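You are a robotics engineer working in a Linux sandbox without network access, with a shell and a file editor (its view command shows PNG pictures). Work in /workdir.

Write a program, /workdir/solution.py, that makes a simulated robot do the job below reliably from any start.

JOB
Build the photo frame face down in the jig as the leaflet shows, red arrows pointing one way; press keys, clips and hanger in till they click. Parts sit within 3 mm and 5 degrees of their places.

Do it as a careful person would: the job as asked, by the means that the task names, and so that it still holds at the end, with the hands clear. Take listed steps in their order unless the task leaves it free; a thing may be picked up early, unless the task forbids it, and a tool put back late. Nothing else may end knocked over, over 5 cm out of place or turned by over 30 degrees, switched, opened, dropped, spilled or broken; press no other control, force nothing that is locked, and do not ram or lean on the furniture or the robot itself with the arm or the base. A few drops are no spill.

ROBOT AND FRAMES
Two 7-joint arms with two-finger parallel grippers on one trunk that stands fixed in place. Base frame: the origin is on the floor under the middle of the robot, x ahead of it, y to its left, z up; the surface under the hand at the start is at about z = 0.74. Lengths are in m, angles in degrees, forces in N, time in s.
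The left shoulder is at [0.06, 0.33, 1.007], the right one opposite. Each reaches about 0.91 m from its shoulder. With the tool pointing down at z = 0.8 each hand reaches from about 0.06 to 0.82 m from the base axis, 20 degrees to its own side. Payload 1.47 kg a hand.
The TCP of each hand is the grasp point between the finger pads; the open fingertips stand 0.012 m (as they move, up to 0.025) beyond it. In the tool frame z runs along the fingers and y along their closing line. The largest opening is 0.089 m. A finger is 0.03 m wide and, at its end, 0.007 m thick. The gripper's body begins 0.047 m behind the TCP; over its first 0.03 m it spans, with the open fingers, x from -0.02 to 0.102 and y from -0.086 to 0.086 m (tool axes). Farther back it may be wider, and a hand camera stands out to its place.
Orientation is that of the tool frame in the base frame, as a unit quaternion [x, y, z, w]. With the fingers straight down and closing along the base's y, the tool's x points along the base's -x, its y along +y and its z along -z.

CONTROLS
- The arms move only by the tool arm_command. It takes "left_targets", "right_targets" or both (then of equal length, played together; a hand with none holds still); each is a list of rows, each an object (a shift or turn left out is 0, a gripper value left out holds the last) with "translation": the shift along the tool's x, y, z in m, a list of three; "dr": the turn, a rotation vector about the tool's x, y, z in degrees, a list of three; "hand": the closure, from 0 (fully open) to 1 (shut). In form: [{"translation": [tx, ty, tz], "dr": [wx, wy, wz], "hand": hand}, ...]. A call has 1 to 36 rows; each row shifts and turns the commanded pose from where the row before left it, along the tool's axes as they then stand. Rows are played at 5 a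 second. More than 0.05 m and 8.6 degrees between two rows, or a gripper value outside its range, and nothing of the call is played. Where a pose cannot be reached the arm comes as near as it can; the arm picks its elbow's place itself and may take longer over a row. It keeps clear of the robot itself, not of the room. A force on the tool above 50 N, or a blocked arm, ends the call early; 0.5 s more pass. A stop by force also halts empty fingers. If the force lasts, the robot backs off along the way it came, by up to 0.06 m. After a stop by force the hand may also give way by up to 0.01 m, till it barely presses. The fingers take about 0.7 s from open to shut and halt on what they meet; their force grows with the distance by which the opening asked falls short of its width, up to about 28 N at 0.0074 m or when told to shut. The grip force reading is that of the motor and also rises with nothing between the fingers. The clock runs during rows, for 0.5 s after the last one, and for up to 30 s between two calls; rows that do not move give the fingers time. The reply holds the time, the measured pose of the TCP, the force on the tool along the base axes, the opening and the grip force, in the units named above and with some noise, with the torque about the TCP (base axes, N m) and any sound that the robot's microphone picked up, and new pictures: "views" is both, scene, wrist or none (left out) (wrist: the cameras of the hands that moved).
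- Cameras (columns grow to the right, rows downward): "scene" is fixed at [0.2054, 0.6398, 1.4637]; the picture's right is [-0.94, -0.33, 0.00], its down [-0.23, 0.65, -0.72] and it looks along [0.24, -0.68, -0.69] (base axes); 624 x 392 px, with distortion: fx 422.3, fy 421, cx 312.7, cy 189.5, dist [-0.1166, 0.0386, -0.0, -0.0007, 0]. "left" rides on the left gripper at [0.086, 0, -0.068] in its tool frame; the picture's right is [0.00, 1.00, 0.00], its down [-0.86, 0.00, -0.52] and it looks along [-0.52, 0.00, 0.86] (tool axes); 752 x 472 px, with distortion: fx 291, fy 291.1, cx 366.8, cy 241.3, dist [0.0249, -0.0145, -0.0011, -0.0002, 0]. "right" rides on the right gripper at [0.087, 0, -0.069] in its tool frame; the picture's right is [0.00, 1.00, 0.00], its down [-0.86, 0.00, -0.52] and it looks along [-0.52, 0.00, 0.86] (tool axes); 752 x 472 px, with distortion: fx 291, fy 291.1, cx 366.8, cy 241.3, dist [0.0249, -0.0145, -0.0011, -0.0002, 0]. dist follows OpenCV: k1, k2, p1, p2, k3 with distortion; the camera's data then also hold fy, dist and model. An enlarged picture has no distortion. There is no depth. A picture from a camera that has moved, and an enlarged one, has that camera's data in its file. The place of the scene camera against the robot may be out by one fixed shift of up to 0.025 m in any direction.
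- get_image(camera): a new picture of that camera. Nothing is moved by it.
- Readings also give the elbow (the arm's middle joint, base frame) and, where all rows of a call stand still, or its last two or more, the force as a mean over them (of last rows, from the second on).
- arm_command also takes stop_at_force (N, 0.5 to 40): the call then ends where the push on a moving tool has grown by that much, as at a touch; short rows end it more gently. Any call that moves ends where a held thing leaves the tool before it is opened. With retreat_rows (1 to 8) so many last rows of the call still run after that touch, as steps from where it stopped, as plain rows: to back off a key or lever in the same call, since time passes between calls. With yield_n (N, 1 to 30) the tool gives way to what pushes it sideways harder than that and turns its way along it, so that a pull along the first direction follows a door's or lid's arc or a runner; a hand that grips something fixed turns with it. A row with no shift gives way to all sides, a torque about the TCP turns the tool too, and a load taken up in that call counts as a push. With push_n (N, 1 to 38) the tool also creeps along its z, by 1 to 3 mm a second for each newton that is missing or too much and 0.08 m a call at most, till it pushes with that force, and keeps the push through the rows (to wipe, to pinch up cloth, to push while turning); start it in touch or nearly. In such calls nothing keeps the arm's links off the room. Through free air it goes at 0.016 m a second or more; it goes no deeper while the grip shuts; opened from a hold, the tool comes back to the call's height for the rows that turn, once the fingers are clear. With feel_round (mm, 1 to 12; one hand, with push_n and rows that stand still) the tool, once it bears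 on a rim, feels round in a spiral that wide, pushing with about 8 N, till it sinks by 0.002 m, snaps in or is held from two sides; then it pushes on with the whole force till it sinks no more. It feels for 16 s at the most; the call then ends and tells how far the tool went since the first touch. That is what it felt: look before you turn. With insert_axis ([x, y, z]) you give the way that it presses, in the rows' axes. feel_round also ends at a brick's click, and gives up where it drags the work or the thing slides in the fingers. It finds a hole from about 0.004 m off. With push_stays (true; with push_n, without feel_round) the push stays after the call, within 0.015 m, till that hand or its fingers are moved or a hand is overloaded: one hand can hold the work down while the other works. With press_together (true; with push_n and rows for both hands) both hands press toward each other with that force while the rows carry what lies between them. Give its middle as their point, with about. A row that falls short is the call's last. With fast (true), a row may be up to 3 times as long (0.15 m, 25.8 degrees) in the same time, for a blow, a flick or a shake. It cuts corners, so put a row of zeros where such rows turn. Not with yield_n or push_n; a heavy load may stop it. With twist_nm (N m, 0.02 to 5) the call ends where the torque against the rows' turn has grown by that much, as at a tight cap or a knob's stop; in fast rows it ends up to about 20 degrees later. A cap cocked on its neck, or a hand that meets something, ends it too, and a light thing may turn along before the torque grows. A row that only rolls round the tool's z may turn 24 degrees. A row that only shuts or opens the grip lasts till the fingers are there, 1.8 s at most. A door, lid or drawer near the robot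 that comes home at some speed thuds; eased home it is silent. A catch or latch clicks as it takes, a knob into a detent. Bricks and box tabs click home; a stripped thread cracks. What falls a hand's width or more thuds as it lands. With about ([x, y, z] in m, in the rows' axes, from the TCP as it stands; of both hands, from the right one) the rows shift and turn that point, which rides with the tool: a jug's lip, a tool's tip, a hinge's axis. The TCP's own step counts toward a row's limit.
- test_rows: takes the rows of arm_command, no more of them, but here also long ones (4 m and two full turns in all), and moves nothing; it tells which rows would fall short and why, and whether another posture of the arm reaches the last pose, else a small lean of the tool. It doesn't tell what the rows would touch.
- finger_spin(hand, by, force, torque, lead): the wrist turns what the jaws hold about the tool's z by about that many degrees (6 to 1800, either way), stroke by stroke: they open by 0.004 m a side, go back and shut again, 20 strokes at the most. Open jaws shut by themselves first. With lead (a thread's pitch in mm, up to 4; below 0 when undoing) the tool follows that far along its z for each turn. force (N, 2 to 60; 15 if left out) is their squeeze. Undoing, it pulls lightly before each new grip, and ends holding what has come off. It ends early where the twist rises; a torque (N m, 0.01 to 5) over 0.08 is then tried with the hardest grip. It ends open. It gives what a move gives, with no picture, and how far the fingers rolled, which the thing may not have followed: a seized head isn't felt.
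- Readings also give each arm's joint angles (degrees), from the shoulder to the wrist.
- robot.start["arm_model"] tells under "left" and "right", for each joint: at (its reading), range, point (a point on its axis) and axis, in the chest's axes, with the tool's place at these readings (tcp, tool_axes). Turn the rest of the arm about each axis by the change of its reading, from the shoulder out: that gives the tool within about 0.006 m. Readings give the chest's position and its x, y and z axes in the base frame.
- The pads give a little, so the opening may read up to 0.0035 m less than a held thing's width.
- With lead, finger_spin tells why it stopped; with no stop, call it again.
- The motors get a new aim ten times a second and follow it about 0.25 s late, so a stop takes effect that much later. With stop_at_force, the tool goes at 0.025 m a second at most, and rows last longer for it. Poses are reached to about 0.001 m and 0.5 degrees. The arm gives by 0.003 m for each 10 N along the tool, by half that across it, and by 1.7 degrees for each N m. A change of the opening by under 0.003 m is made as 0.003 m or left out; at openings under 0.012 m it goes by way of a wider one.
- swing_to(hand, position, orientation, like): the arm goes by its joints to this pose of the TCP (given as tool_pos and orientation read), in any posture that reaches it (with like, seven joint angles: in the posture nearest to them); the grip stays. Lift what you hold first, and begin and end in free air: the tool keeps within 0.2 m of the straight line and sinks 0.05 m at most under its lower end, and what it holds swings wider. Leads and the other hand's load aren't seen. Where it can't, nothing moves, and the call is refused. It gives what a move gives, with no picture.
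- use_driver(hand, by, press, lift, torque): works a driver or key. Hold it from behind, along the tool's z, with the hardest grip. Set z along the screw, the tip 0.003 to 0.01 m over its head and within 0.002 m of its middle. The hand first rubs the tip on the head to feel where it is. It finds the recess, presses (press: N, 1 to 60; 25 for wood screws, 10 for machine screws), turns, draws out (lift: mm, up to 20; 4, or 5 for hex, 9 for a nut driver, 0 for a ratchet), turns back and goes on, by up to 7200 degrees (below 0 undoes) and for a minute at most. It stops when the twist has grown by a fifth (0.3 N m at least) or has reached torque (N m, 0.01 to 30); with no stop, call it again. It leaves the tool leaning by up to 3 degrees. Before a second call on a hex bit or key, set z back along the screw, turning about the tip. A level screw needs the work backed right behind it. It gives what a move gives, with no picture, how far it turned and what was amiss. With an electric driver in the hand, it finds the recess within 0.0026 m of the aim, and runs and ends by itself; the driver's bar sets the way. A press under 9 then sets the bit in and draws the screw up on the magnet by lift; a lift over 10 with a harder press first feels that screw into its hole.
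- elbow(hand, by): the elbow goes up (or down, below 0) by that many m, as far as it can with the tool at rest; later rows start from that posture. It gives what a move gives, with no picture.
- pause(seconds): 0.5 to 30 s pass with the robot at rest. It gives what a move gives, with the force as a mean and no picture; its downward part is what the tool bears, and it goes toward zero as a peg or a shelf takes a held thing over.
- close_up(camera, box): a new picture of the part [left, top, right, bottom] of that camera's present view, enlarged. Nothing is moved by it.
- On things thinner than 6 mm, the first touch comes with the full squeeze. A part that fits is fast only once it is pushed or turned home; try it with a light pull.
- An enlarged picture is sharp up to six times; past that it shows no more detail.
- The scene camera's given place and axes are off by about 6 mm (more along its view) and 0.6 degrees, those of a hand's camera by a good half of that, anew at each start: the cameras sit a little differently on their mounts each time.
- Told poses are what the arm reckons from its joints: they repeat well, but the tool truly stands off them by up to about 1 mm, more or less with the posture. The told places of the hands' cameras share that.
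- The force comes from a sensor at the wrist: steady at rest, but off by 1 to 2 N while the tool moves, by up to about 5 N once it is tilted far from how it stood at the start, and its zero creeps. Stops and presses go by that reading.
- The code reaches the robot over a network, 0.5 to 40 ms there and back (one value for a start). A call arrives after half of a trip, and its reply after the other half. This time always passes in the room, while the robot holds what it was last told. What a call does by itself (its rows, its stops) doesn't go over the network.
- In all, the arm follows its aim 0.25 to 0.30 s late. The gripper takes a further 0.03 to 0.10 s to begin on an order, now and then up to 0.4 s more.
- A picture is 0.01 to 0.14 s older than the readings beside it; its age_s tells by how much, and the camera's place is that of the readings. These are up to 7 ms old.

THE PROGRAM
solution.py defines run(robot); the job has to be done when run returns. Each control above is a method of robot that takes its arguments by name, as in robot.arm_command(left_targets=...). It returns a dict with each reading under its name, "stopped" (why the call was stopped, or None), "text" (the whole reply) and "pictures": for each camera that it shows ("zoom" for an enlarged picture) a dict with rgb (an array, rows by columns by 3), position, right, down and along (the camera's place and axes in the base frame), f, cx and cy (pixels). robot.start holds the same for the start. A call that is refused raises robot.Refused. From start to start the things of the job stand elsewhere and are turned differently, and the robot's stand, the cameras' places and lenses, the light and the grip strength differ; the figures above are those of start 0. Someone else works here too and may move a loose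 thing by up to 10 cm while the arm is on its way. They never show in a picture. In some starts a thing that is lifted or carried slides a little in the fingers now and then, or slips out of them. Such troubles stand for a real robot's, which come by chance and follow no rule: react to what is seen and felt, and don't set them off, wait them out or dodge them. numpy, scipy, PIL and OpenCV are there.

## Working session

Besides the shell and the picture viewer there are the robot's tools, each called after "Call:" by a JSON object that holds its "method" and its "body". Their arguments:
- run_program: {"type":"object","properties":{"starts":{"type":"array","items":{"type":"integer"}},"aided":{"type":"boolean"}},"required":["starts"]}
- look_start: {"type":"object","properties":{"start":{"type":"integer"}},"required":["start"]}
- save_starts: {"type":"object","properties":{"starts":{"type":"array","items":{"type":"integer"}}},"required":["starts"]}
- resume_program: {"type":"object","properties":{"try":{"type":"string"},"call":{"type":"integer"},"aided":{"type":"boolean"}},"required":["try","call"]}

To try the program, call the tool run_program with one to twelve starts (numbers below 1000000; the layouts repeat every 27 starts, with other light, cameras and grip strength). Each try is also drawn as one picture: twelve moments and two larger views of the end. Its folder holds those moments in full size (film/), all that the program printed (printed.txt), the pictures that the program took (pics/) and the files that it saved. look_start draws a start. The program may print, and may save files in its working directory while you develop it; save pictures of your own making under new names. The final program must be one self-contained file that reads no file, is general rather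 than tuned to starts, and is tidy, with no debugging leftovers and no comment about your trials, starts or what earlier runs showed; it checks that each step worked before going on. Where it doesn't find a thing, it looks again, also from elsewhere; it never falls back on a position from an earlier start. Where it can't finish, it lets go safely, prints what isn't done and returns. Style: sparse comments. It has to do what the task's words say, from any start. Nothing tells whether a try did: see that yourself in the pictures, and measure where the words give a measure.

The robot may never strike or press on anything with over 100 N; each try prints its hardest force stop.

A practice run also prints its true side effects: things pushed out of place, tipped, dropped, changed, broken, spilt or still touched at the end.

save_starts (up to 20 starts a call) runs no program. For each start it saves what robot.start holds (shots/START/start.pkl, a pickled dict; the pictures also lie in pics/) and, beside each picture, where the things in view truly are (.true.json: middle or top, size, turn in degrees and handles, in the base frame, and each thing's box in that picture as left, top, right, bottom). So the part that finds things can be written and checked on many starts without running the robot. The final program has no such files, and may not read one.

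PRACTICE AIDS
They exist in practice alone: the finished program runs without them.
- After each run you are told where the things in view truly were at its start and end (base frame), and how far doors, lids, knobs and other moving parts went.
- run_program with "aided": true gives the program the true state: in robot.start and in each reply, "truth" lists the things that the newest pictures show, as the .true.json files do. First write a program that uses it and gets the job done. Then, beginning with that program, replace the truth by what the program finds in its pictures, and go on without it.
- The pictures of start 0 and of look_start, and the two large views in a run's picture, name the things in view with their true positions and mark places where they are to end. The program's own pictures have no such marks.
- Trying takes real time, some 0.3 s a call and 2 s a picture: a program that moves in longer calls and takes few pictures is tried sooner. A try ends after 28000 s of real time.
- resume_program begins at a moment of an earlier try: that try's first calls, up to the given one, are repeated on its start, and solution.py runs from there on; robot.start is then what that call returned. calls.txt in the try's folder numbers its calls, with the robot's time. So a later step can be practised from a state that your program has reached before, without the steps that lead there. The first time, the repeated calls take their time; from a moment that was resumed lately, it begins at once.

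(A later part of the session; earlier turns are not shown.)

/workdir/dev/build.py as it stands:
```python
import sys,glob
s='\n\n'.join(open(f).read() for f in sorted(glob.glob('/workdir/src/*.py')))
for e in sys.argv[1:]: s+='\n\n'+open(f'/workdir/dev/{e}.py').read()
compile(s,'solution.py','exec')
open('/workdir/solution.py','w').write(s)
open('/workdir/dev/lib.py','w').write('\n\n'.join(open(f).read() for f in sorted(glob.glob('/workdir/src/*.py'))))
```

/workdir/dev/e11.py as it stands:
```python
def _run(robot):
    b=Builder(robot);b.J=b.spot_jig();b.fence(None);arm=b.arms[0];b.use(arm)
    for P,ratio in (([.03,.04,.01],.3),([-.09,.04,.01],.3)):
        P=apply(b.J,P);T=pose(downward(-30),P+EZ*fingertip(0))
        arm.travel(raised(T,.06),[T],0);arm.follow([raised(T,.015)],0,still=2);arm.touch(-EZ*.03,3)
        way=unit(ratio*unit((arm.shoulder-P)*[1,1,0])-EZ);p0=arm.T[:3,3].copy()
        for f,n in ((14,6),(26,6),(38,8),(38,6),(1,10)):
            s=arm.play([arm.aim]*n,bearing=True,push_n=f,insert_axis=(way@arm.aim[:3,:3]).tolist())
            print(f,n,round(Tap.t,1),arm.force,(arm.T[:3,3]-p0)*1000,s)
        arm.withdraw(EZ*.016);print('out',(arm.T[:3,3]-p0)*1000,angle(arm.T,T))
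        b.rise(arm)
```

```bash
cd /workdir && cat src/i_build.py; cat dev/e11.py; cat dev/tap.py
```

```text
# ---------------------------------------------------------------- building the frame

ENTRY = {KEY: 0.012, CLIP: 0.007, HANGER: 0.003}
PINCH_DEPTH = 0.011
RIM = 0.03


class Pinch:
    """Fingers pitched down over and under a sheet's edge, which lies toward -inward in the sheet's frame."""

    def __init__(self, kind, inward, along, pitch, flip):
        self.inward, self.pitch, self.flip, self.thickness = inward, pitch, flip, kind.size[2]
        self.length = abs(inward @ kind.size)
        self.edge = -inward * self.length / 2 + np.cross(EZ, inward) * along
        a = np.radians(pitch)
        self.opening = 0.002 + (self.thickness + 0.002 + PINCH_DEPTH * np.sin(a)) / np.cos(a)
        self.open = self.tool(pitch, self.opening, 0.002)
        self.shut = self.tool(0, self.thickness, 0)

    def tool(self, pitch, gap, play):
        R = turn(np.cross(EZ, self.inward), pitch)
        ahead, up = R @ self.inward, R @ EZ
        return pose(axes(self.flip * up, ahead), self.edge + up * (gap / 2 - play) - ahead * (fingertip(gap) - PINCH_DEPTH))

    def propped(self, S, pitch):
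        """The sheet at S, with the held edge raised about the far one."""
        return S @ shifted(turned(np.eye(4), turn(np.cross(EZ, self.inward), pitch), self.inward * self.length / 2), -self.inward * 0.002)

    def lowering(self, S, G, rim):
        """Tool poses and openings that let the held edge down on the lower pad, till that is just over rim."""
        a, start = np.radians(self.pitch), self.propped(S, self.pitch)
        depth = fingertip(self.thickness) - apply(inv(G), self.edge)[2]
        last = np.degrees(np.arcsin((rim + 0.001 - S[2, 3] + depth * np.sin(a) + 0.007 * np.cos(a)) / self.length))
        poses, gaps = [], []
        for pitch in np.linspace(self.pitch, last, 24):
            bend = np.radians(self.pitch - pitch)
            gaps.append(depth * np.tan(bend) + self.thickness / np.cos(bend) + 0.004)
            way = apply(self.propped(S, pitch), self.edge) - apply(start, self.edge) + start[:3, 2] * (gaps[-1] - self.thickness) / 2
            poses.append(backed(shifted(start @ G, way), fingertip(gaps[-1]) - fingertip(self.thickness)))
        return poses, gaps


class Builder(Hands):
    """pending, once a part has been let go at its place, is what is left to do to get it home."""

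    def __init__(self, robot):
        super().__init__(robot)
        self.last_seen = self.pending = None

    def jig_in(self, views, marks, J, P):
        """The jig's pose, about J, as the marks round the point P show it in the views; and their support."""
        about = pose(J[:3, :3], P)
        sigma = (1, 1, 0.5, 0.05, 0.05, 0.6 if marks is BACK_MARKS else 0.2)
        seen, score = refit(Wire(marks.segments - apply(inv(J), P)), views, about, sigma, P)
        return seen @ inv(about) @ J, score

    def sight_place(self, arm, place, marks, height, span):
        """Hover over the place, and give the tool's pose for it as this hand's camera sees place and part."""
        T = self.J @ place @ inv(arm.in_hand)
        P = apply(self.J, [*place[:2, 3], RIM])
        views = self.two_views(arm, arm.aloft(T, EZ, arm.gap, height), [T], None, P, span)
        for view in views:
            view.blockers = view.blockers.only("own", "held", *[n for n, (k, _) in self.home.items() if marks is JIG_EDGES or k is CLIP])
        J, score = self.jig_in(views, marks, self.J, P)
        self.look_in_hand(arm)
        if score < 0.5:
            self.located = False
            raise Failed(f"the place for the {arm.held.name} does not look as it should")
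        return J @ place @ inv(arm.in_hand)

    # ---- rails

    def put_rail(self, arm, place):
        """Come down a little outside the mitres of the neighbours, then between the jig's corners."""
        T = self.sight_place(arm, place, JIG_EDGES, 0.04, 0.4)
        outward = (self.J @ place)[:3, 1]
        above = shifted(T, EZ * 0.024 + outward * 0.002)
        arm.follow([above], step=0.012)
        arm.settle(above)
        for way in (-EZ * 0.011, -EZ * 0.002 - outward * 0.0021, -EZ * 0.016):
            if arm.touch(way, 5):
                break
        for radius in (0.0012, 0.0018, 0.0024):
            if 0.002 < arm.T[2, 3] - T[2, 3] < 0.022:
                arm.ease()
                arm.wiggle(radius)
                arm.touch(raised(T, -0.005)[:3, 3] - arm.aim[:3, 3], 6)
        arm.ease()
        arm.check_hold()
        seated = arm.T[2, 3] - T[2, 3] < 0.0025
        if seated:
            self.pending = lambda: True
            self.let_go(arm)
        else:
            arm.withdraw(EZ * 0.02)
        self.rise(arm)
        return seated

    # ---- keys, clips and hanger

    def put_small(self, arm, place):
        kind, clicks = arm.held, arm.clicks
        entry = ENTRY[kind]
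        T = self.sight_place(arm, place, BACK_MARKS if kind is HANGER else FRAME_EDGES, entry + 0.02, 0.06)
        arm.follow([raised(T, entry + 0.004)], step=0.01)
        arm.settle(raised(T, entry + 0.004), 0.0003)
        arm.touch(-EZ * (entry + 0.009), 3, 0.0007)

        def entered():
            return arm.clicks > clicks or arm.T[2, 3] - T[2, 3] < max(entry - 0.003, entry / 2)
        if not entered() and arm.T[2, 3] - T[2, 3] < entry + 0.0025:
            arm.play([arm.aim] * 2, push_n=9, feel_round=3.5, insert_axis=(-arm.aim[2, :3]).tolist())
        if not entered():
            arm.withdraw(EZ * 0.012)
            self.rise(arm)
            return False
        if kind is not KEY:
            arm.push_home(clicks, 36)
        top = apply(T @ arm.in_hand, EZ * kind.solid.points[:, 2].max())
        self.pending = functools.partial(self.press, arm, pose(T[:3, :3], top), clicks)
        self.let_go(arm)
        self.rise(arm)
        return True

    def press(self, arm, tips, clicks):
        """Press with the shut fingertips till the part clicks; leaning fingers press with their lower edge."""
        low_side = -np.sign(tips[2, 0]) * (abs(tips[2, 0]) > 0.03)
        T = tips @ pose(None, [-low_side * (HALF_FINGER - 0.0005), 0, -fingertip(0)])
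        for most in (36, 41):
            if arm.clicks == clicks:
                self.use(arm)
                arm.travel(arm.aloft(T, EZ, 0), [T], 0)
                arm.follow([raised(T, 0.014)], 0, still=2)
                arm.settle(raised(T, 0.014), 0.0007)
                arm.touch(-EZ * 0.02, 3)
                arm.push_home(clicks, most)
                arm.withdraw(EZ * 0.016)
                self.rise(arm)
        return arm.clicks > clicks

    # ---- glass, photo and back

    def plan_pinch(self, part, place):
        kind, others, options = part.kind, self.room.without(part), []
        for inward, flip, along in itertools.product((EX, -EX, EY, -EY), (1, -1), (0, 0.018, -0.018)):
            for pitch in (40, 48, 56, 62):
                pinch = Pinch(kind, inward, along, pitch, flip)
                T = part.T @ pinch.open
                room = min(hand_room(others, backed(T, d), pinch.opening) for d in (0, 0.01, 0.02))
                for arm, twin in itertools.product(self.arms, kind.twins) if room > 0.0012 else ():
                    lowering, gaps = pinch.lowering(self.J @ place @ twin, pinch.shut, self.J[2, 3] + RIM)
                    postures = [arm.posture_for([T, backed(T, 0.06), raised(T, pinch.length)]),
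                                arm.posture_for([lowering[-1], raised(lowering[0], 0.04)])]
                    if hand_room(others, lowering[-1], gaps[-1]) > 0 and all(q is not None and arm.links_clear(q) for q in postures):
                        cost = sum(map(arm.strain, postures)) + arm.reluctance(T) + 0.03 * pitch + 10 * abs(along)
                        options.append((cost - 200 * min(room, 0.003), arm, pinch, place @ twin))
                if room > 0.003:
                    break
        if not options:
            raise Failed(f"no way to take the {kind.name}")
        return min(options, key=lambda option: option[0])[1:]

    def take_sheet(self, arm, part, pinch):
        kind, T = part.kind, part.T @ pinch.open
        self.use(arm)
        self.forget(part)
        self.last_seen = part.centre
        hover = arm.aloft(T, -T[:3, 2], pinch.opening, 0.05)
        views = self.two_views(arm, hover, [T, raised(T, pinch.length)], pinch.opening, apply(part.T, pinch.edge), 0.25)
        seen, score = refit(kind.model, views, part.T, (1.5, 1.5, 0.5, 0.2, 0.2, 0.5), part.centre)
        if score < 0.6:
            raise Failed(f"the {kind.name} is not where it was")
        self.close_in(arm, seen @ pinch.open)
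        arm.set_gap(0, 4)
        arm.held, arm.in_hand = kind, inv(pinch.shut)
        arm.check_hold()
        arm.follow([arm.aloft(arm.aim, EZ, pinch.thickness)], step=0.006)
        arm.check_hold()

    def watch_sheet(self, arm):
        """Let the other hand's camera measure how the held sheet hangs over the frame."""
        kind, watcher = arm.held, arm.other
        J = self.jig_by[watcher]
        expected = J @ inv(self.J) @ arm.T @ arm.in_hand
        views = self.close_views(expected[:3, 3] - EZ * 0.03, 0.27, 0.32, 2, watcher, expected[:3, 2])
        self.park(watcher)
        arm.check_hold()
        if views:
            seen, score = max((refit(kind.model, views, turned(expected, turn(expected[:3, 2], swing), arm.T[:3, 3]),
                                     (4, 4, 1.5, 1, 1, 4), expected[:3, 3], expected, 5) for swing in (0, 8, -8)), key=lambda f: f[1])
            for view in views:
                view.blockers = view.blockers.only("own", "hand", "links").put("sheet", seen, kind.boxes)
            frame, frame_score = self.jig_in(views, FRAME_EDGES, J, apply(J, EZ * RIM))
            if score > 0.6:
                arm.in_hand = inv(arm.T) @ self.J @ inv(J) @ seen
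                return self.J @ inv(J) @ frame if frame_score > 0.6 else self.J
        return self.J

    def put_sheet(self, arm, place, pinch):
        """Set the far edge in the rebate, let the held edge down, and draw the lower finger from under it."""
        kind, S, rim = arm.held, self.J @ place, self.J[2, 3] + RIM
        hover = arm.aloft(pinch.propped(S, pinch.pitch) @ inv(arm.in_hand), EZ, arm.gap)
        arm.travel(hover, pinch.lowering(S, pinch.shut, rim)[0][::23], step=0.025)
        arm.rest()
        S, G = self.watch_sheet(arm) @ place, inv(arm.in_hand)
        inward = S[:3, :3] @ pinch.inward
        for side in (0, 1.2, -1.2, 2.4, -2.4):
            trial = shifted(S, (np.cross(EZ, inward) * side - inward * abs(side) / 2) * MM)
            T = pinch.propped(trial, pinch.pitch) @ G
            arm.follow([raised(T, 0.012)], step=0.012)
            arm.settle(raised(T, 0.012))
            arm.touch(-EZ * 0.016, 1.5, 0.0006)
            arm.check_hold()
            if arm.T[2, 3] - T[2, 3] < (rim - S[2, 3]) / 2:
                break
        else:
            self.rise(arm)
            return False
        arm.held, self.pending = None, functools.partial(self.seat_sheet, kind, place)
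        arm.play(*pinch.lowering(trial, G, rim))
        arm.follow([shifted(arm.aim, -inward * 0.015)], step=0.001)
        arm.follow([backed(raised(arm.aim, 0.02), 0.02)])
        self.rise(arm)
        return True

    def feel_down(self, arm, S):
        """Set the spread fingertips down on whatever lies at S, in line with its x; gives the height of that."""
        side = min(heading(S[:, 1]), heading(-S[:, 1]), key=lambda a: abs(wrap(a - heading(S[:3, 3] - arm.shoulder))))
        T = pose(downward(side), [*S[:2, 3], self.J[2, 3] + RIM + fingertip(0.06)])
        arm.travel(arm.aloft(T, EZ, 0.06), [T], 0.06)
        arm.follow([raised(T, 0.01)], 0.06, still=2)
        arm.touch(-EZ * 0.024, 2, 0.0008)
        return arm.T[2, 3] - fingertip(arm.gap)

    def seat_sheet(self, kind, place):
        """Feel whether the sheet lies flat in the rebate, and slide it in if it rides on a rail."""
        for _ in range(4):
            arm = self.arms_for(self.J[:3, 3])[0]
            self.use(arm)
            heights = []
            for y in (arm.side * 70, 0):
                heights.append(self.feel_down(arm, self.J @ at(y=y)))
                self.rise(arm)
            S = self.J @ place
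            if abs(heights[1] - heights[0] + RIM - place[2, 3] - kind.size[2]) < 0.0012:
                return True
            self.inspect_flat(apply(S, kind.middle), (kind,))
            if not self.known(kind):
                return False
            part = self.known(kind)[0]
            seen = min((part.T @ twin for twin in kind.twins), key=lambda T: angle(T, S))
            if norm(seen[:2, 3] - S[:2, 3]) > 0.03 or angle(seen, S) > 20:
                return False
            self.forget(part)
            self.use(arm)
            self.feel_down(arm, seen)
            way = np.r_[S[:2, 3] - seen[:2, 3], -0.004]
            goal = shifted(turned(arm.aim, turn(EZ, heading(S[:, 0]) - heading(seen[:, 0])), seen[:3, 3]), way)
            arm.play(subdivide([arm.aim, raised(arm.aim, -0.003), goal], 0.0015, 1), bearing=True)
            arm.ease()
            arm.wiggle(0.002, 1)
            self.rise(arm)
        raise Hopeless(f"the {kind.name} does not lie flat in the frame")

    # ---- the leaflet's steps

    def fit_part(self, part, place):
        """One attempt to bring the part to its place."""
        kind = part.kind
        if kind in SHEETS:
            arm, pinch, place = self.plan_pinch(part, place)
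            self.take_sheet(arm, part, pinch)
            put = functools.partial(self.put_sheet, pinch=pinch)
        else:
            arm, put = self.take(part, place), self.put_rail if kind in RAILS else self.put_small
            if arm is None:
                return
        self.last_seen = apply(self.J @ place, kind.middle)
        if not any(put(arm, place) for _ in range(3)):
            raise Failed(f"the {kind.name} does not go in")

    def recover(self):
        """Get both hands empty and into free air."""
        for arm in sorted(self.arms, key=lambda a: a.held is not None):
            if arm.held is not None and arm.gap < 0.0009:
                self.last_seen = np.r_[apply(arm.T @ arm.in_hand, arm.held.middle)[:2], self.J[2, 3] + 0.005]
                arm.held = None
            if self.air.distance(apply(arm.T, arm.outline(arm.gap))).min() < 0.005:
                if arm.held is None:
                    self.let_go(arm)
                self.rise(arm)
            if arm.held is not None:
                self.set_down(arm)

    def find(self, kind, count):
        """The loose parts of a kind; looks first where one was last seen, else where the board holds them."""
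        near, self.last_seen = self.last_seen, None
        for sheet in SHEETS[SHEETS.index(kind):] if kind in SHEETS else ():
            if not self.known(sheet):
                self.inspect_flat(apply(self.J @ RESTS[sheet], sheet.middle), (sheet,), self.J @ RESTS[sheet])
                self.gather(sheet, 1, apply(self.J, STORES[sheet]) if near is None else near)
        self.gather(kind, count, apply(self.J, STORES[kind]) if near is None else near)
        if not self.known(kind):
            raise Hopeless(f"no {kind.name} is to be seen")
        return self.known(kind)

    def misplaced(self, items):
        """Those of the parts that a look at the frame does not find in their places."""
        P = apply(self.J, EZ * RIM)
        views = self.close_views(P, 0.21, 0.3, 2)
        if not views:
            raise Failed("the frame cannot be looked at")
        J, _ = self.jig_in(views, JIG_EDGES, self.J, P)
        wrong = []
        for name, (kind, place) in items.items():
            S = J @ place
            seen, score = refit(kind.model, views, S, (2, 2, 1, 1, 1, 3), S[:3, 3], S)
            if score < 0.6 or norm(seen[:3, 3] - S[:3, 3]) > 0.0025 or angle(seen, S) > 4.5:
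                wrong.append(name)
        return wrong

    def advance(self, items):
        """Do the next thing for one step of the leaflet; tells whether the step is done."""
        self.recover()
        if not self.located:
            self.locate()
        missing = [name for name in items if name not in self.home]
        if not missing:
            wrong = self.misplaced(items) if items is STEPS[0] else []
            for name in wrong:
                self.last_seen = (self.J @ self.home.pop(name)[1])[:3, 3]
                self.room.drop(name)
            return not wrong
        kind, place = items[missing[0]]
        if self.pending is None:
            parts = self.find(kind, sum(items[name][0] is kind for name in missing))
            part = min(parts, key=lambda p: (p.tries, norm(p.centre - (self.J @ place)[:3, 3])))
            part.tries += 1
            self.fit_part(part, place)
        if self.pending is not None:
            is_home, self.pending = self.pending(), None
            if not is_home:
                raise Failed(f"the {kind.name} is not home")
            self.home[missing[0]], self.last_seen = (kind, place), None
            self.room.put(missing[0], self.J @ place, kind.boxes)
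        return False

    def step(self, items):
        for _ in range(8 + 4 * len(items)):
            try:
                if self.advance(items):
                    return
            except Failed as trouble:
                print(f"Looking again: {trouble}.")
        raise Hopeless("too many attempts failed")

    def build(self):
        for items in STEPS:
            self.step(items)
        for name in self.misplaced({name: item for name, item in self.home.items() if item[0] in (*RAILS, CLIP, HANGER)}):
            del self.home[name]

    def stand_clear(self):
        for action in (self.recover, *[functools.partial(self.park, arm) for arm in self.arms]):
            try:
                action()
            except Failed as trouble:
                print(f"While standing clear: {trouble}.")


def numbered(places):
    return {kind.name + (f" {i + 1}" if len(places) > 1 else ""): (kind, T) for i, (kind, T) in enumerate(places)}


STEPS = [numbered(places) for places in (RAIL_PLACES, KEY_PLACES, *[[p] for p in SHEET_PLACES], CLIP_PLACES, HANGER_PLACES)]


def run(robot):
    builder = Builder(robot)
    try:
        builder.build()
    except (Failed, Hopeless) as trouble:
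        print(f"Stopped: {trouble}.")
    builder.stand_clear()
    missing = [name for items in STEPS for name in items if name not in builder.home]
    print("Not done: " + ", ".join(missing) + "." if missing else "The frame is built.")
def _run(robot):
    b=Builder(robot);b.J=b.spot_jig();b.fence(None);arm=b.arms[0];b.use(arm)
    for P,ratio in (([.06,-.03,.01],.3),([-.09,.04,.01],.3)):
        P=apply(b.J,P);T=pose(downward(-30),P+EZ*fingertip(0))
        arm.travel(raised(T,.06),[T],0);arm.follow([raised(T,.015)],0,still=2);arm.touch(-EZ*.03,3)
        way=unit(ratio*unit((arm.shoulder-P)*[1,1,0])-EZ);p0=arm.T[:3,3].copy()
        for f,n in ((14,6),(26,6),(38,8),(38,6),(1,10)):
            s=arm.play([arm.aim]*n,bearing=True,push_n=f,insert_axis=(way@arm.aim[:3,:3]).tolist())
            print(f,n,round(Tap.t,1),arm.force,(arm.T[:3,3]-p0)*1000,s)
        arm.withdraw(EZ*.016);print('out',(arm.T[:3,3]-p0)*1000,angle(arm.T,T))
        b.rise(arm)
import pickle,time,traceback,builtins
np.set_printoptions(precision=2,suppress=True,linewidth=200)
LOG=open('log.txt','w');DATA=[];TRUE={};FITS=[];B=[None];DEPTH=[0];T0=time.time()
def log(*a): print(' '*DEPTH[0]+' '.join(map(str,a)),file=LOG,flush=True)
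def print(*a,**k):
    builtins.print(*a,**k)
    if 'file' not in k: log('!!!',*a)
NAMES={'key':'bow tie key','clip':'back clip','hanger':'toothed brass hanger','long rail':'long frame rail','short rail':'short frame rail','glass':'small glass pane','photo':'mounted photo','back':'photo back'}
class Tap:
    n=0;pics=0;t=0;push=None
    def __init__(s,r): s.r=r
    def __getattr__(s,k):
        f=getattr(s.r,k)
        if k in('start','Refused'): return f
        def g(**a):
            o=f(**a);Tap.n+=1;Tap.t=o.get('time',Tap.t)
            if k in('get_image','close_up'): Tap.pics+=1;TRUE[Tap.pics-1]=o.get('truth')
            t=[l for l in o['text'].split('\n') if not any(l.startswith(k) for k in('left_','right_','chest','time','left joints','right joints','stops so far'))]
            h='left' if 'left_targets' in a or a.get('hand')=='left' else 'right'
            if Tap.push is not None: Tap.push.append(o[h+'_wrist_force'])
            x={q:a[q] for q in('stop_at_force','push_n','feel_round') if q in a}
            if k=='swing_to' or (x or t) and k=='arm_command' or k=='pause' and any('heard' in l for l in t):
                log('#',Tap.n,h[0],k if k!='arm_command' else '',list(x.values()),np.array(o[h+'_tool_pos'])*1000,o[h+'_wrist_force'],o[h+'_finger_gap'],'|'.join(t).split('; the commanded')[0][:230])
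            return o
        return g
_vo=Arm.view_of
def view_of(self,pic):
    v=_vo(self,pic);v.index=Tap.pics-1;v.arm=self.name;v.call=Tap.n
    DATA.append(dict(index=v.index,arm=self.name,call=Tap.n,C=v.C,tool=v.tool,gap=self.gap,other=(self.other.T,self.other.gap),room={str(k):b for k,b in self.room.named.items()},pic={k:pic.get(k) for k in('f','fy','cx','cy','dist') if pic.get(k) is not None}))
    return v
Arm.view_of=view_of
def rel(P): return (apply(inv(B[0].J),P)*1000).round() if B[0] and B[0].J is not None else P
def terr(kind,T):
    l=[t for t in TRUE.get(Tap.pics-1) or [] if t['name']==NAMES[kind.name]]
    if not l: return ''
    t=min(l,key=lambda t:norm(apply(T,kind.middle)-t['centre']))
    return f"err {((apply(T,kind.middle)-t['centre'])*1000).round(1)} tilt {np.degrees(np.arccos(np.clip(T[2,2],-1,1))):.0f}/{t['tilt']} yaw {heading(T[:,0]):.0f}/{t['yaw']}"
def show(x):
    if isinstance(x,(Arm,Kind)): return x.name
    if isinstance(x,Part): return f"<{x.kind.name} {rel(x.centre)} up {x.T[2,:3]} {terr(x.kind,x.T)}>"
    if isinstance(x,Grasp): return f"<G {x.arm.name} w{x.width*1000:.1f} {x.worth:.2f} z{x.G[:3,2]} in{inv(x.G)[:3,3]*1000}>"
    if isinstance(x,Pinch): return f"<pinch {x.inward} {x.pitch} {x.flip} {x.edge*1000}>"
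    if isinstance(x,View): return f"v{x.index}"
    if isinstance(x,np.ndarray): return str(rel(x)) if x.shape==(3,) else f"T{(x[:3,3]*1000).round()}" if x.shape==(4,4) else ''
    if isinstance(x,dict): return str(len(x))
    if isinstance(x,(list,tuple)): return '['+' '.join(map(show,x))+']'
    return f'{x:.4g}' if isinstance(x,float) else str(x)
def trace(cls,*names):
    for name in names:
        def w(self,*a,_f=getattr(cls,name),_n=name,**k):
            log(f'> {_n} #{Tap.n}',*map(show,a));DEPTH[0]+=1;t=time.process_time()
            try: r=_f(self,*a,**k)
            finally: DEPTH[0]-=1
            if r is not None or time.process_time()-t>3: log(f'< {_n}',show(r),f'{time.process_time()-t:.1f}s')
            return r
        setattr(cls,name,w)
_refit=refit
def refit(model,views,T,sigma,P,frame=None,*a,**k):
    S,sc=_refit(model,views,T,sigma,P,frame,*a,**k);kind=next((k for k in RAILS+SHEETS+SMALL if k.model is model),None);F=np.eye(3) if frame is None else frame[:3,:3]
    FITS.append((kind.name if kind else model.segments,[v.index for v in views],[{str(k):b for k,b in v.blockers.named.items()} for v in views],T,S,sc))
    if len(FITS)<2 or FITS[-2][1]!=FITS[-1][1] or sc>.6: log(f'fit{len(FITS)-1}',kind.name if kind else 'marks',show(views),f'{sc:.2f}',(apply(S@inv(T),P)-P)@F*1000,np.degrees(logm(S@inv(T)))@F,terr(kind,S) if kind else '')
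    return S,sc
trace(Builder,*[n for n in 'locate inspect_small inspect_flat gather pick hand_over set_down direct_grasp handover_grasps put_rail put_small press plan_pinch take_sheet put_sheet seat_sheet feel_down misplaced'.split() if hasattr(Builder,n)])
trace(Arm,'calibrate','wiggle')
_ph=Arm.push_home
def push_home(self,*a):
    Tap.push=[];p=self.T[:3,3];r=_ph(self,*a);l=max(Tap.push,key=lambda f:f[2],default=None);Tap.push=None;log('push',r,l,(self.T[:3,3]-p)*1000,self.force);return r
Arm.push_home=push_home
_shut=Builder.shut_on
def shut_on(self,arm,*a):
    try: _shut(self,arm,*a)
    finally: log('shut',arm.gap,arm.force)
Builder.shut_on=shut_on
_init=Builder.__init__
def init(self,r): _init(self,r);B[0]=self
Builder.__init__=init
def dump(extra=None): pickle.dump((extra,DATA,TRUE),open('d.pkl','wb'));pickle.dump(FITS,open('f.pkl','wb'))
_run=run
def run(robot):
    try: _run(Tap(robot))
    except Exception: log(traceback.format_exc());builtins.print(traceback.format_exc()[-500:])
    finally: dump(B[0].J);print(f'calls {Tap.n} pics {Tap.pics} t {Tap.t:.0f} cpu {time.process_time():.0f} real {time.time()-T0:.0f}')
```

```bash
cd /workdir && cp -r src src_ctx4 && sed -i 's/\[.06,-.03,.01\],.3/[.03,.04,.01],.3/' dev/e11.py && python3 dev/build.py tap e11
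```

```text
(no output)
```

Call:
{"method": "run_program", "body": {"starts": [61], "aided": true}}

```text
start 61: the program ran to its end; ended at 55 s after 26 calls; force stops 0; side effects: none; picture: runs/019_start61/film.png
truly, at the start (base frame, m): short frame rail middle [0.655, 0.255, 0.759], turned 0.0 degrees; long frame rail middle [0.606, 0.186, 0.759], turned 1.0 degrees; short frame rail middle [0.676, 0.325, 0.759], turned 9.0 degrees; long frame rail middle [0.655, 0.399, 0.759], turned 0.0 degrees; small glass pane middle [0.73, -0.197, 0.775], turned 0.0 degrees; mounted photo middle [0.6, -0.197, 0.775], turned 0.0 degrees; photo back middle [0.67, -0.352, 0.776], turned -90.0 degrees; bow tie key middle [0.472, 0.358, 0.755], turned 13.0 degrees; back clip middle [0.762, -0.316, 0.754], turned 54.0 degrees; bow tie key middle [0.569, 0.462, 0.745], turned -178.0 degrees; back clip middle [0.664, -0.105, 0.754], turned 76.0 degrees; bow tie key middle [0.472, 0.166, 0.755], turned -19.0 degrees; back clip middle [0.56, -0.312, 0.754], turned 57.0 degrees; bow tie key middle [0.542, 0.318, 0.755], turned 138.0 degrees; back clip middle [0.433, -0.409, 0.745], turned 173.0 degrees; toothed brass hanger middle [0.487, -0.417, 0.752], turned 87.0 degrees
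truly, at the end (base frame, m): short frame rail middle [0.655, 0.255, 0.759], turned 0.0 degrees; long frame rail middle [0.606, 0.186, 0.759], turned 1.0 degrees; short frame rail middle [0.676, 0.325, 0.759], turned 9.0 degrees; long frame rail middle [0.655, 0.399, 0.759], turned 0.0 degrees; small glass pane middle [0.73, -0.197, 0.775], turned 0.0 degrees; mounted photo middle [0.6, -0.197, 0.775], turned 0.0 degrees; photo back middle [0.67, -0.352, 0.776], turned -90.0 degrees; bow tie key middle [0.472, 0.358, 0.755], turned 13.0 degrees; back clip middle [0.762, -0.316, 0.754], turned 54.0 degrees; bow tie key middle [0.569, 0.462, 0.745], turned -178.0 degrees; back clip middle [0.664, -0.106, 0.754], turned 76.0 degrees; bow tie key middle [0.472, 0.166, 0.755], turned -19.0 degrees; back clip middle [0.56, -0.312, 0.754], turned 57.0 degrees; bow tie key middle [0.542, 0.318, 0.755], turned 138.0 degrees; back clip middle [0.433, -0.409, 0.745], turned 173.0 degrees; toothed brass hanger middle [0.487, -0.417, 0.752], turned 87.0 degrees
14 6 24.1 [-0.2  0.3 14.6] [-0.2  0.1  0. ] None
26 6 25.8 [-2.9  2.1 28.6] [-0.3  0.1  0. ] None
38 8 28.0 [-6.2  3.6 42.4] [-0.4  0.1  0. ] None
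38 6 29.7 [-6.1  3.5 42.2] [-0.4  0.1  0. ] None
1 10 32.3 [ 0.6 -0.1  0.5] [0. 0. 0.] None
out [-0.5  0.2 16.5] 0.20675242074932354
14 6 44.3 [-2.4  1.8 15.6] [0. 0. 0.] None
26 6 46.1 [-3.1  2.4 28.6] [-0.2  0.1  0. ] None
38 8 48.2 [-5.2  4.2 42.2] [-0.2  0.  -0.1] None
38 6 50.0 [-5.1  4.2 42.4] [-0.2  0.  -0.1] None
1 10 52.5 [-0.4  0.2  2.1] [ 0.  -0.1  0. ] None
out [-0.9  0.4 15.3] 0.20675242074932354
calls 26 pics 1 t 55 cpu 2 real 53
```

```bash
cd /workdir && cat dev/ed.py dev/dv.py dev/lg.py
```

```text
def sub(f,a,b,n=1):
    f='/workdir/'+f;s=open(f).read();assert a in s,(f,a);open(f,'w').write(s.replace(a,b) if n==0 else s.replace(a,b,n))
import sys,pickle;sys.path.insert(0,'/workdir/dev')
from lib import *
from scipy.optimize import least_squares
np.set_printoptions(precision=2,suppress=True,linewidth=200)
def mk(d):
    v=View.__new__(View);v.blockers=None;v.__dict__.update(d);return v
def load(run):
    J,D=pickle.load(open(f'/workdir/runs/{run}/d.pkl','rb'));return J,[mk(d) for d in D]
def grid(ims,cols=3,out='/tmp/m.png',scale=1):
    ims=[cv2.resize(i,None,fx=scale,fy=scale,interpolation=cv2.INTER_AREA) for i in ims]
    h=max(i.shape[0] for i in ims);w=max(i.shape[1] for i in ims)
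    ims=[np.pad(i,((0,h-i.shape[0]),(0,w-i.shape[1]),(0,0))) for i in ims]
    while len(ims)%cols: ims.append(ims[0]*0)
    cv2.imwrite(out,np.vstack([np.hstack(ims[k:k+cols]) for k in range(0,len(ims),cols)])[...,::-1])
def draw(v,model=None,T=None,im=None,col=(255,0,0),gamma=1):
    im=((v.rgb/255.)**gamma*255).astype('u1') if im is None else im
    if model is not None:
        for u in visible_outline(model,v,T)[1]: cv2.circle(im,tuple((u*8).round().astype(int)),8,col,-1,cv2.LINE_AA,3)
    return im
def rect(v,O,a,b,ra,rb,ppm,tick=5,gamma=.8):
    A,B=np.meshgrid(np.arange(ra[0],ra[1],1/ppm),np.arange(rb[0],rb[1],1/ppm))
    im=sample(v.rgb,v.project(O+(A[...,None]*np.array(a)+B[...,None]*np.array(b))*MM));im=((im/255.)**gamma*255).astype('u1')
    o=im.copy()
    for t in range(int(np.ceil(ra[0]/tick))*tick,int(ra[1]),tick):
        x=int(round((t-ra[0])*ppm));cv2.line(o,(x,0),(x,2000),(0,255,255),1)
    for t in range(int(np.ceil(rb[0]/tick))*tick,int(rb[1]),tick):
        x=int(round((t-rb[0])*ppm));cv2.line(o,(0,x),(2000,x),(0,255,255),1)
    im=cv2.addWeighted(im,.75,o,.25,0)
    for t in range(int(np.ceil(ra[0]/tick/2))*tick*2,int(ra[1]),tick*2): cv2.putText(im,str(t),(int((t-ra[0])*ppm)+1,11),0,.4,(255,0,0),1)
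    for t in range(int(np.ceil(rb[0]/tick/2))*tick*2,int(rb[1]),tick*2): cv2.putText(im,str(t),(0,int((t-rb[0])*ppm)-1),0,.4,(255,0,0),1)
    return im
def se3(x): return pose(expm(np.radians(x[3:6])),np.array(x[:3])*MM)
def pfit(make,x0,views,solid,reaches=(25,15,8,5,3,2),shade=None,prior=.3):
    x0=np.array(x0,float);n0=len(x0);x=np.r_[x0,np.zeros(2*len(views))]
    for reach in reaches:
        G=make(x[:n0]);W=np.vstack(G) if solid else np.reshape(G,(-1,3));O=[]
        for k,v in enumerate(views):
            sh=v.C[:3,:2]@x[n0+2*k:n0+2*k+2]*MM;uv=v.project(W+sh)
            if solid:
                E=[];o=0;H=[]
                for P in G:
                    h=cv2.convexHull(uv[o:o+len(P)].astype('f4'),returnPoints=False)[:,0]+o;o+=len(P);E+=list(zip(h,np.roll(h,-1)));H.append(uv[h])
                E=np.array(E)
            else: E=np.arange(len(W)).reshape(-1,2)
            l=norm(uv[E[:,1]]-uv[E[:,0]])+1e-9;e=np.cumsum(l);at=np.arange(2,e[-1],5);j=np.searchsorted(e,at);s=(1-(e[j]-at)/l[j])[:,None]
            a,b=E[j].T;d=unit(uv[b]-uv[a]);n=np.c_[d[:,1],-d[:,0]];u=v.project(W[a]+s*(W[b]-W[a])+sh);ok=v.shows(u)
            if solid:
                for h in H:
                    d=np.roll(h,-1,0)-h;N=np.c_[d[:,1],-d[:,0]];ok&=((u+1.5*n)@N.T-np.sum(h*N,1)).max(1)>0
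            if not ok.any(): continue
            o,st=find_edges(v,u[ok],n[ok],reach,shade);O.append((k,v,a[ok],b[ok],s[ok],u[ok]+o[:,None]*n[ok],n[ok],st))
        def f(x):
            G=make(x[:n0]);W=np.vstack(G) if solid else np.reshape(G,(-1,3))
            return np.concatenate([np.sum((v.project(W[a]+s*(W[b]-W[a])+v.C[:3,:2]@x[n0+2*k:n0+2*k+2]*MM)-o)*n,1)*st for k,v,a,b,s,o,n,st in O]+[np.tile(x[n0:]*1.0,60),(x[:n0]-x0)*prior])
        r=least_squares(f,x,loss='cauchy',f_scale=max(reach/4,.6),max_nfev=15);x=r.x
    print('med',np.median(abs(r.fun)).round(2),'shifts',abs(x[n0:]).max().round(2));return x[:n0]
import glob
class Run:
    def __init__(s,name):
        s.dir=glob.glob(f'/workdir/runs/{name}')[-1];s.name=s.dir.split('/')[-1];s.extra,s.D,s.true=pickle.load(open(s.dir+'/d.pkl','rb'))
        s.files=sorted((f for f in glob.glob(s.dir+'/pics/*.png') if '/000_' not in f),key=lambda f:int(f.split('/')[-1].split('_')[0]))
    def view(s,i):
        d=s.D[i];v=View(dict(d['pic'],rgb=cv2.imread(s.files[d['index']])[...,::-1]),d['C'],d['tool'],d['gap'])
        class A: pass
        a=A();a.room=Boxes();a.room.named=d['room'];a.gap=d['gap'];a.other=A();a.other.T,a.other.gap=d['other'];v.d=d;a.held=None
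        a.blockers=lambda:a.room.without().put('hand',a.other.T,hand_blocks(a.other.gap))
        return Arm.hide_robot(a,v)
    def tagged(s,tag): return [i for i,d in enumerate(s.D) if d.get('tag')==tag]
def runs(pat): return [Run(f.split('/')[-1]) for f in sorted(glob.glob('/workdir/runs/'+pat))]
KINDS={k.name:k for k in RAILS+SHEETS+SMALL}
def getfit(r,n):
    if not hasattr(r,'F'): r.F=pickle.load(open(r.dir+'/f.pkl','rb'));r.byi={d['index']:i for i,d in enumerate(r.D)}
    m,vi,bl,T,S,sc=r.F[n];model=KINDS[m].model if isinstance(m,str) else Wire(m);vs=[r.view(r.byi[i]) for i in vi]
    for v,b in zip(vs,bl): v.blockers=Boxes();v.blockers.named=b
    return model,vs,T,S,sc
def showfit(r,n,gamma=.6):
    model,vs,T,S,sc=getfit(r,n);return [draw(v,model,S,draw(v,model,T,col=(0,255,255),gamma=gamma)) for v in vs]
class FakeRobot:
    class Refused(Exception): pass
    def __init__(s,n=0): s.start=pickle.load(open(f'/workdir/shots/{n}/start.pkl','rb'))
def bench(n,J=None):
    b=Builder(FakeRobot(n))
    for a in b.arms:
        T=pose(downward(-a.side*60),[0.3,a.side*0.5,TABLE_TOP+.28]);a.q=a.postures(T)[0];a.T=a.aim=T
    if J is not None:
        b.J=J;b.jig_by={a:J for a in b.arms};b.fence(at(200,0,-7));b.use(b.arms[0]);b.located=True
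    return b
import sys,glob,re
f=sorted(glob.glob(f'/workdir/runs/{sys.argv[1]}/log.txt'))[-1];a,b=(int(x) for x in sys.argv[2:4]) if len(sys.argv)>2 else (0,1e9);n=0;last=None
for l in open(f):
    m=re.search(r'# ?(\d+)',l)
    if m: n=int(m[1])
    m=re.match(r'\s*fit\d+ [a-z ]+(\[[^]]*\])',l)
    if m and m[1]==last: continue
    last=m and m[1]
    if a<=n<=b and not re.search(r'swing_to \[\].*\d $|^ *> inspect_small|> feel_down|< direct_g|< handover|fence|calib|\[3?\.?5\].*[0-9] *$|< inspect_flat|> press|< seat_sheet True|heard: snap *$|> gather|< gather|> direct_g|> handover_g|< put.*True|< press True',l):
        l=re.sub(r'stopped in row (\d+) \(\w+ hand\): (the force on the tool changed by as much as was asked)?',r'STOP\1 ',l)
        print(re.sub(r'(?<=\S) +',' ',l.rstrip()).replace('[ ','[')[:210])
```

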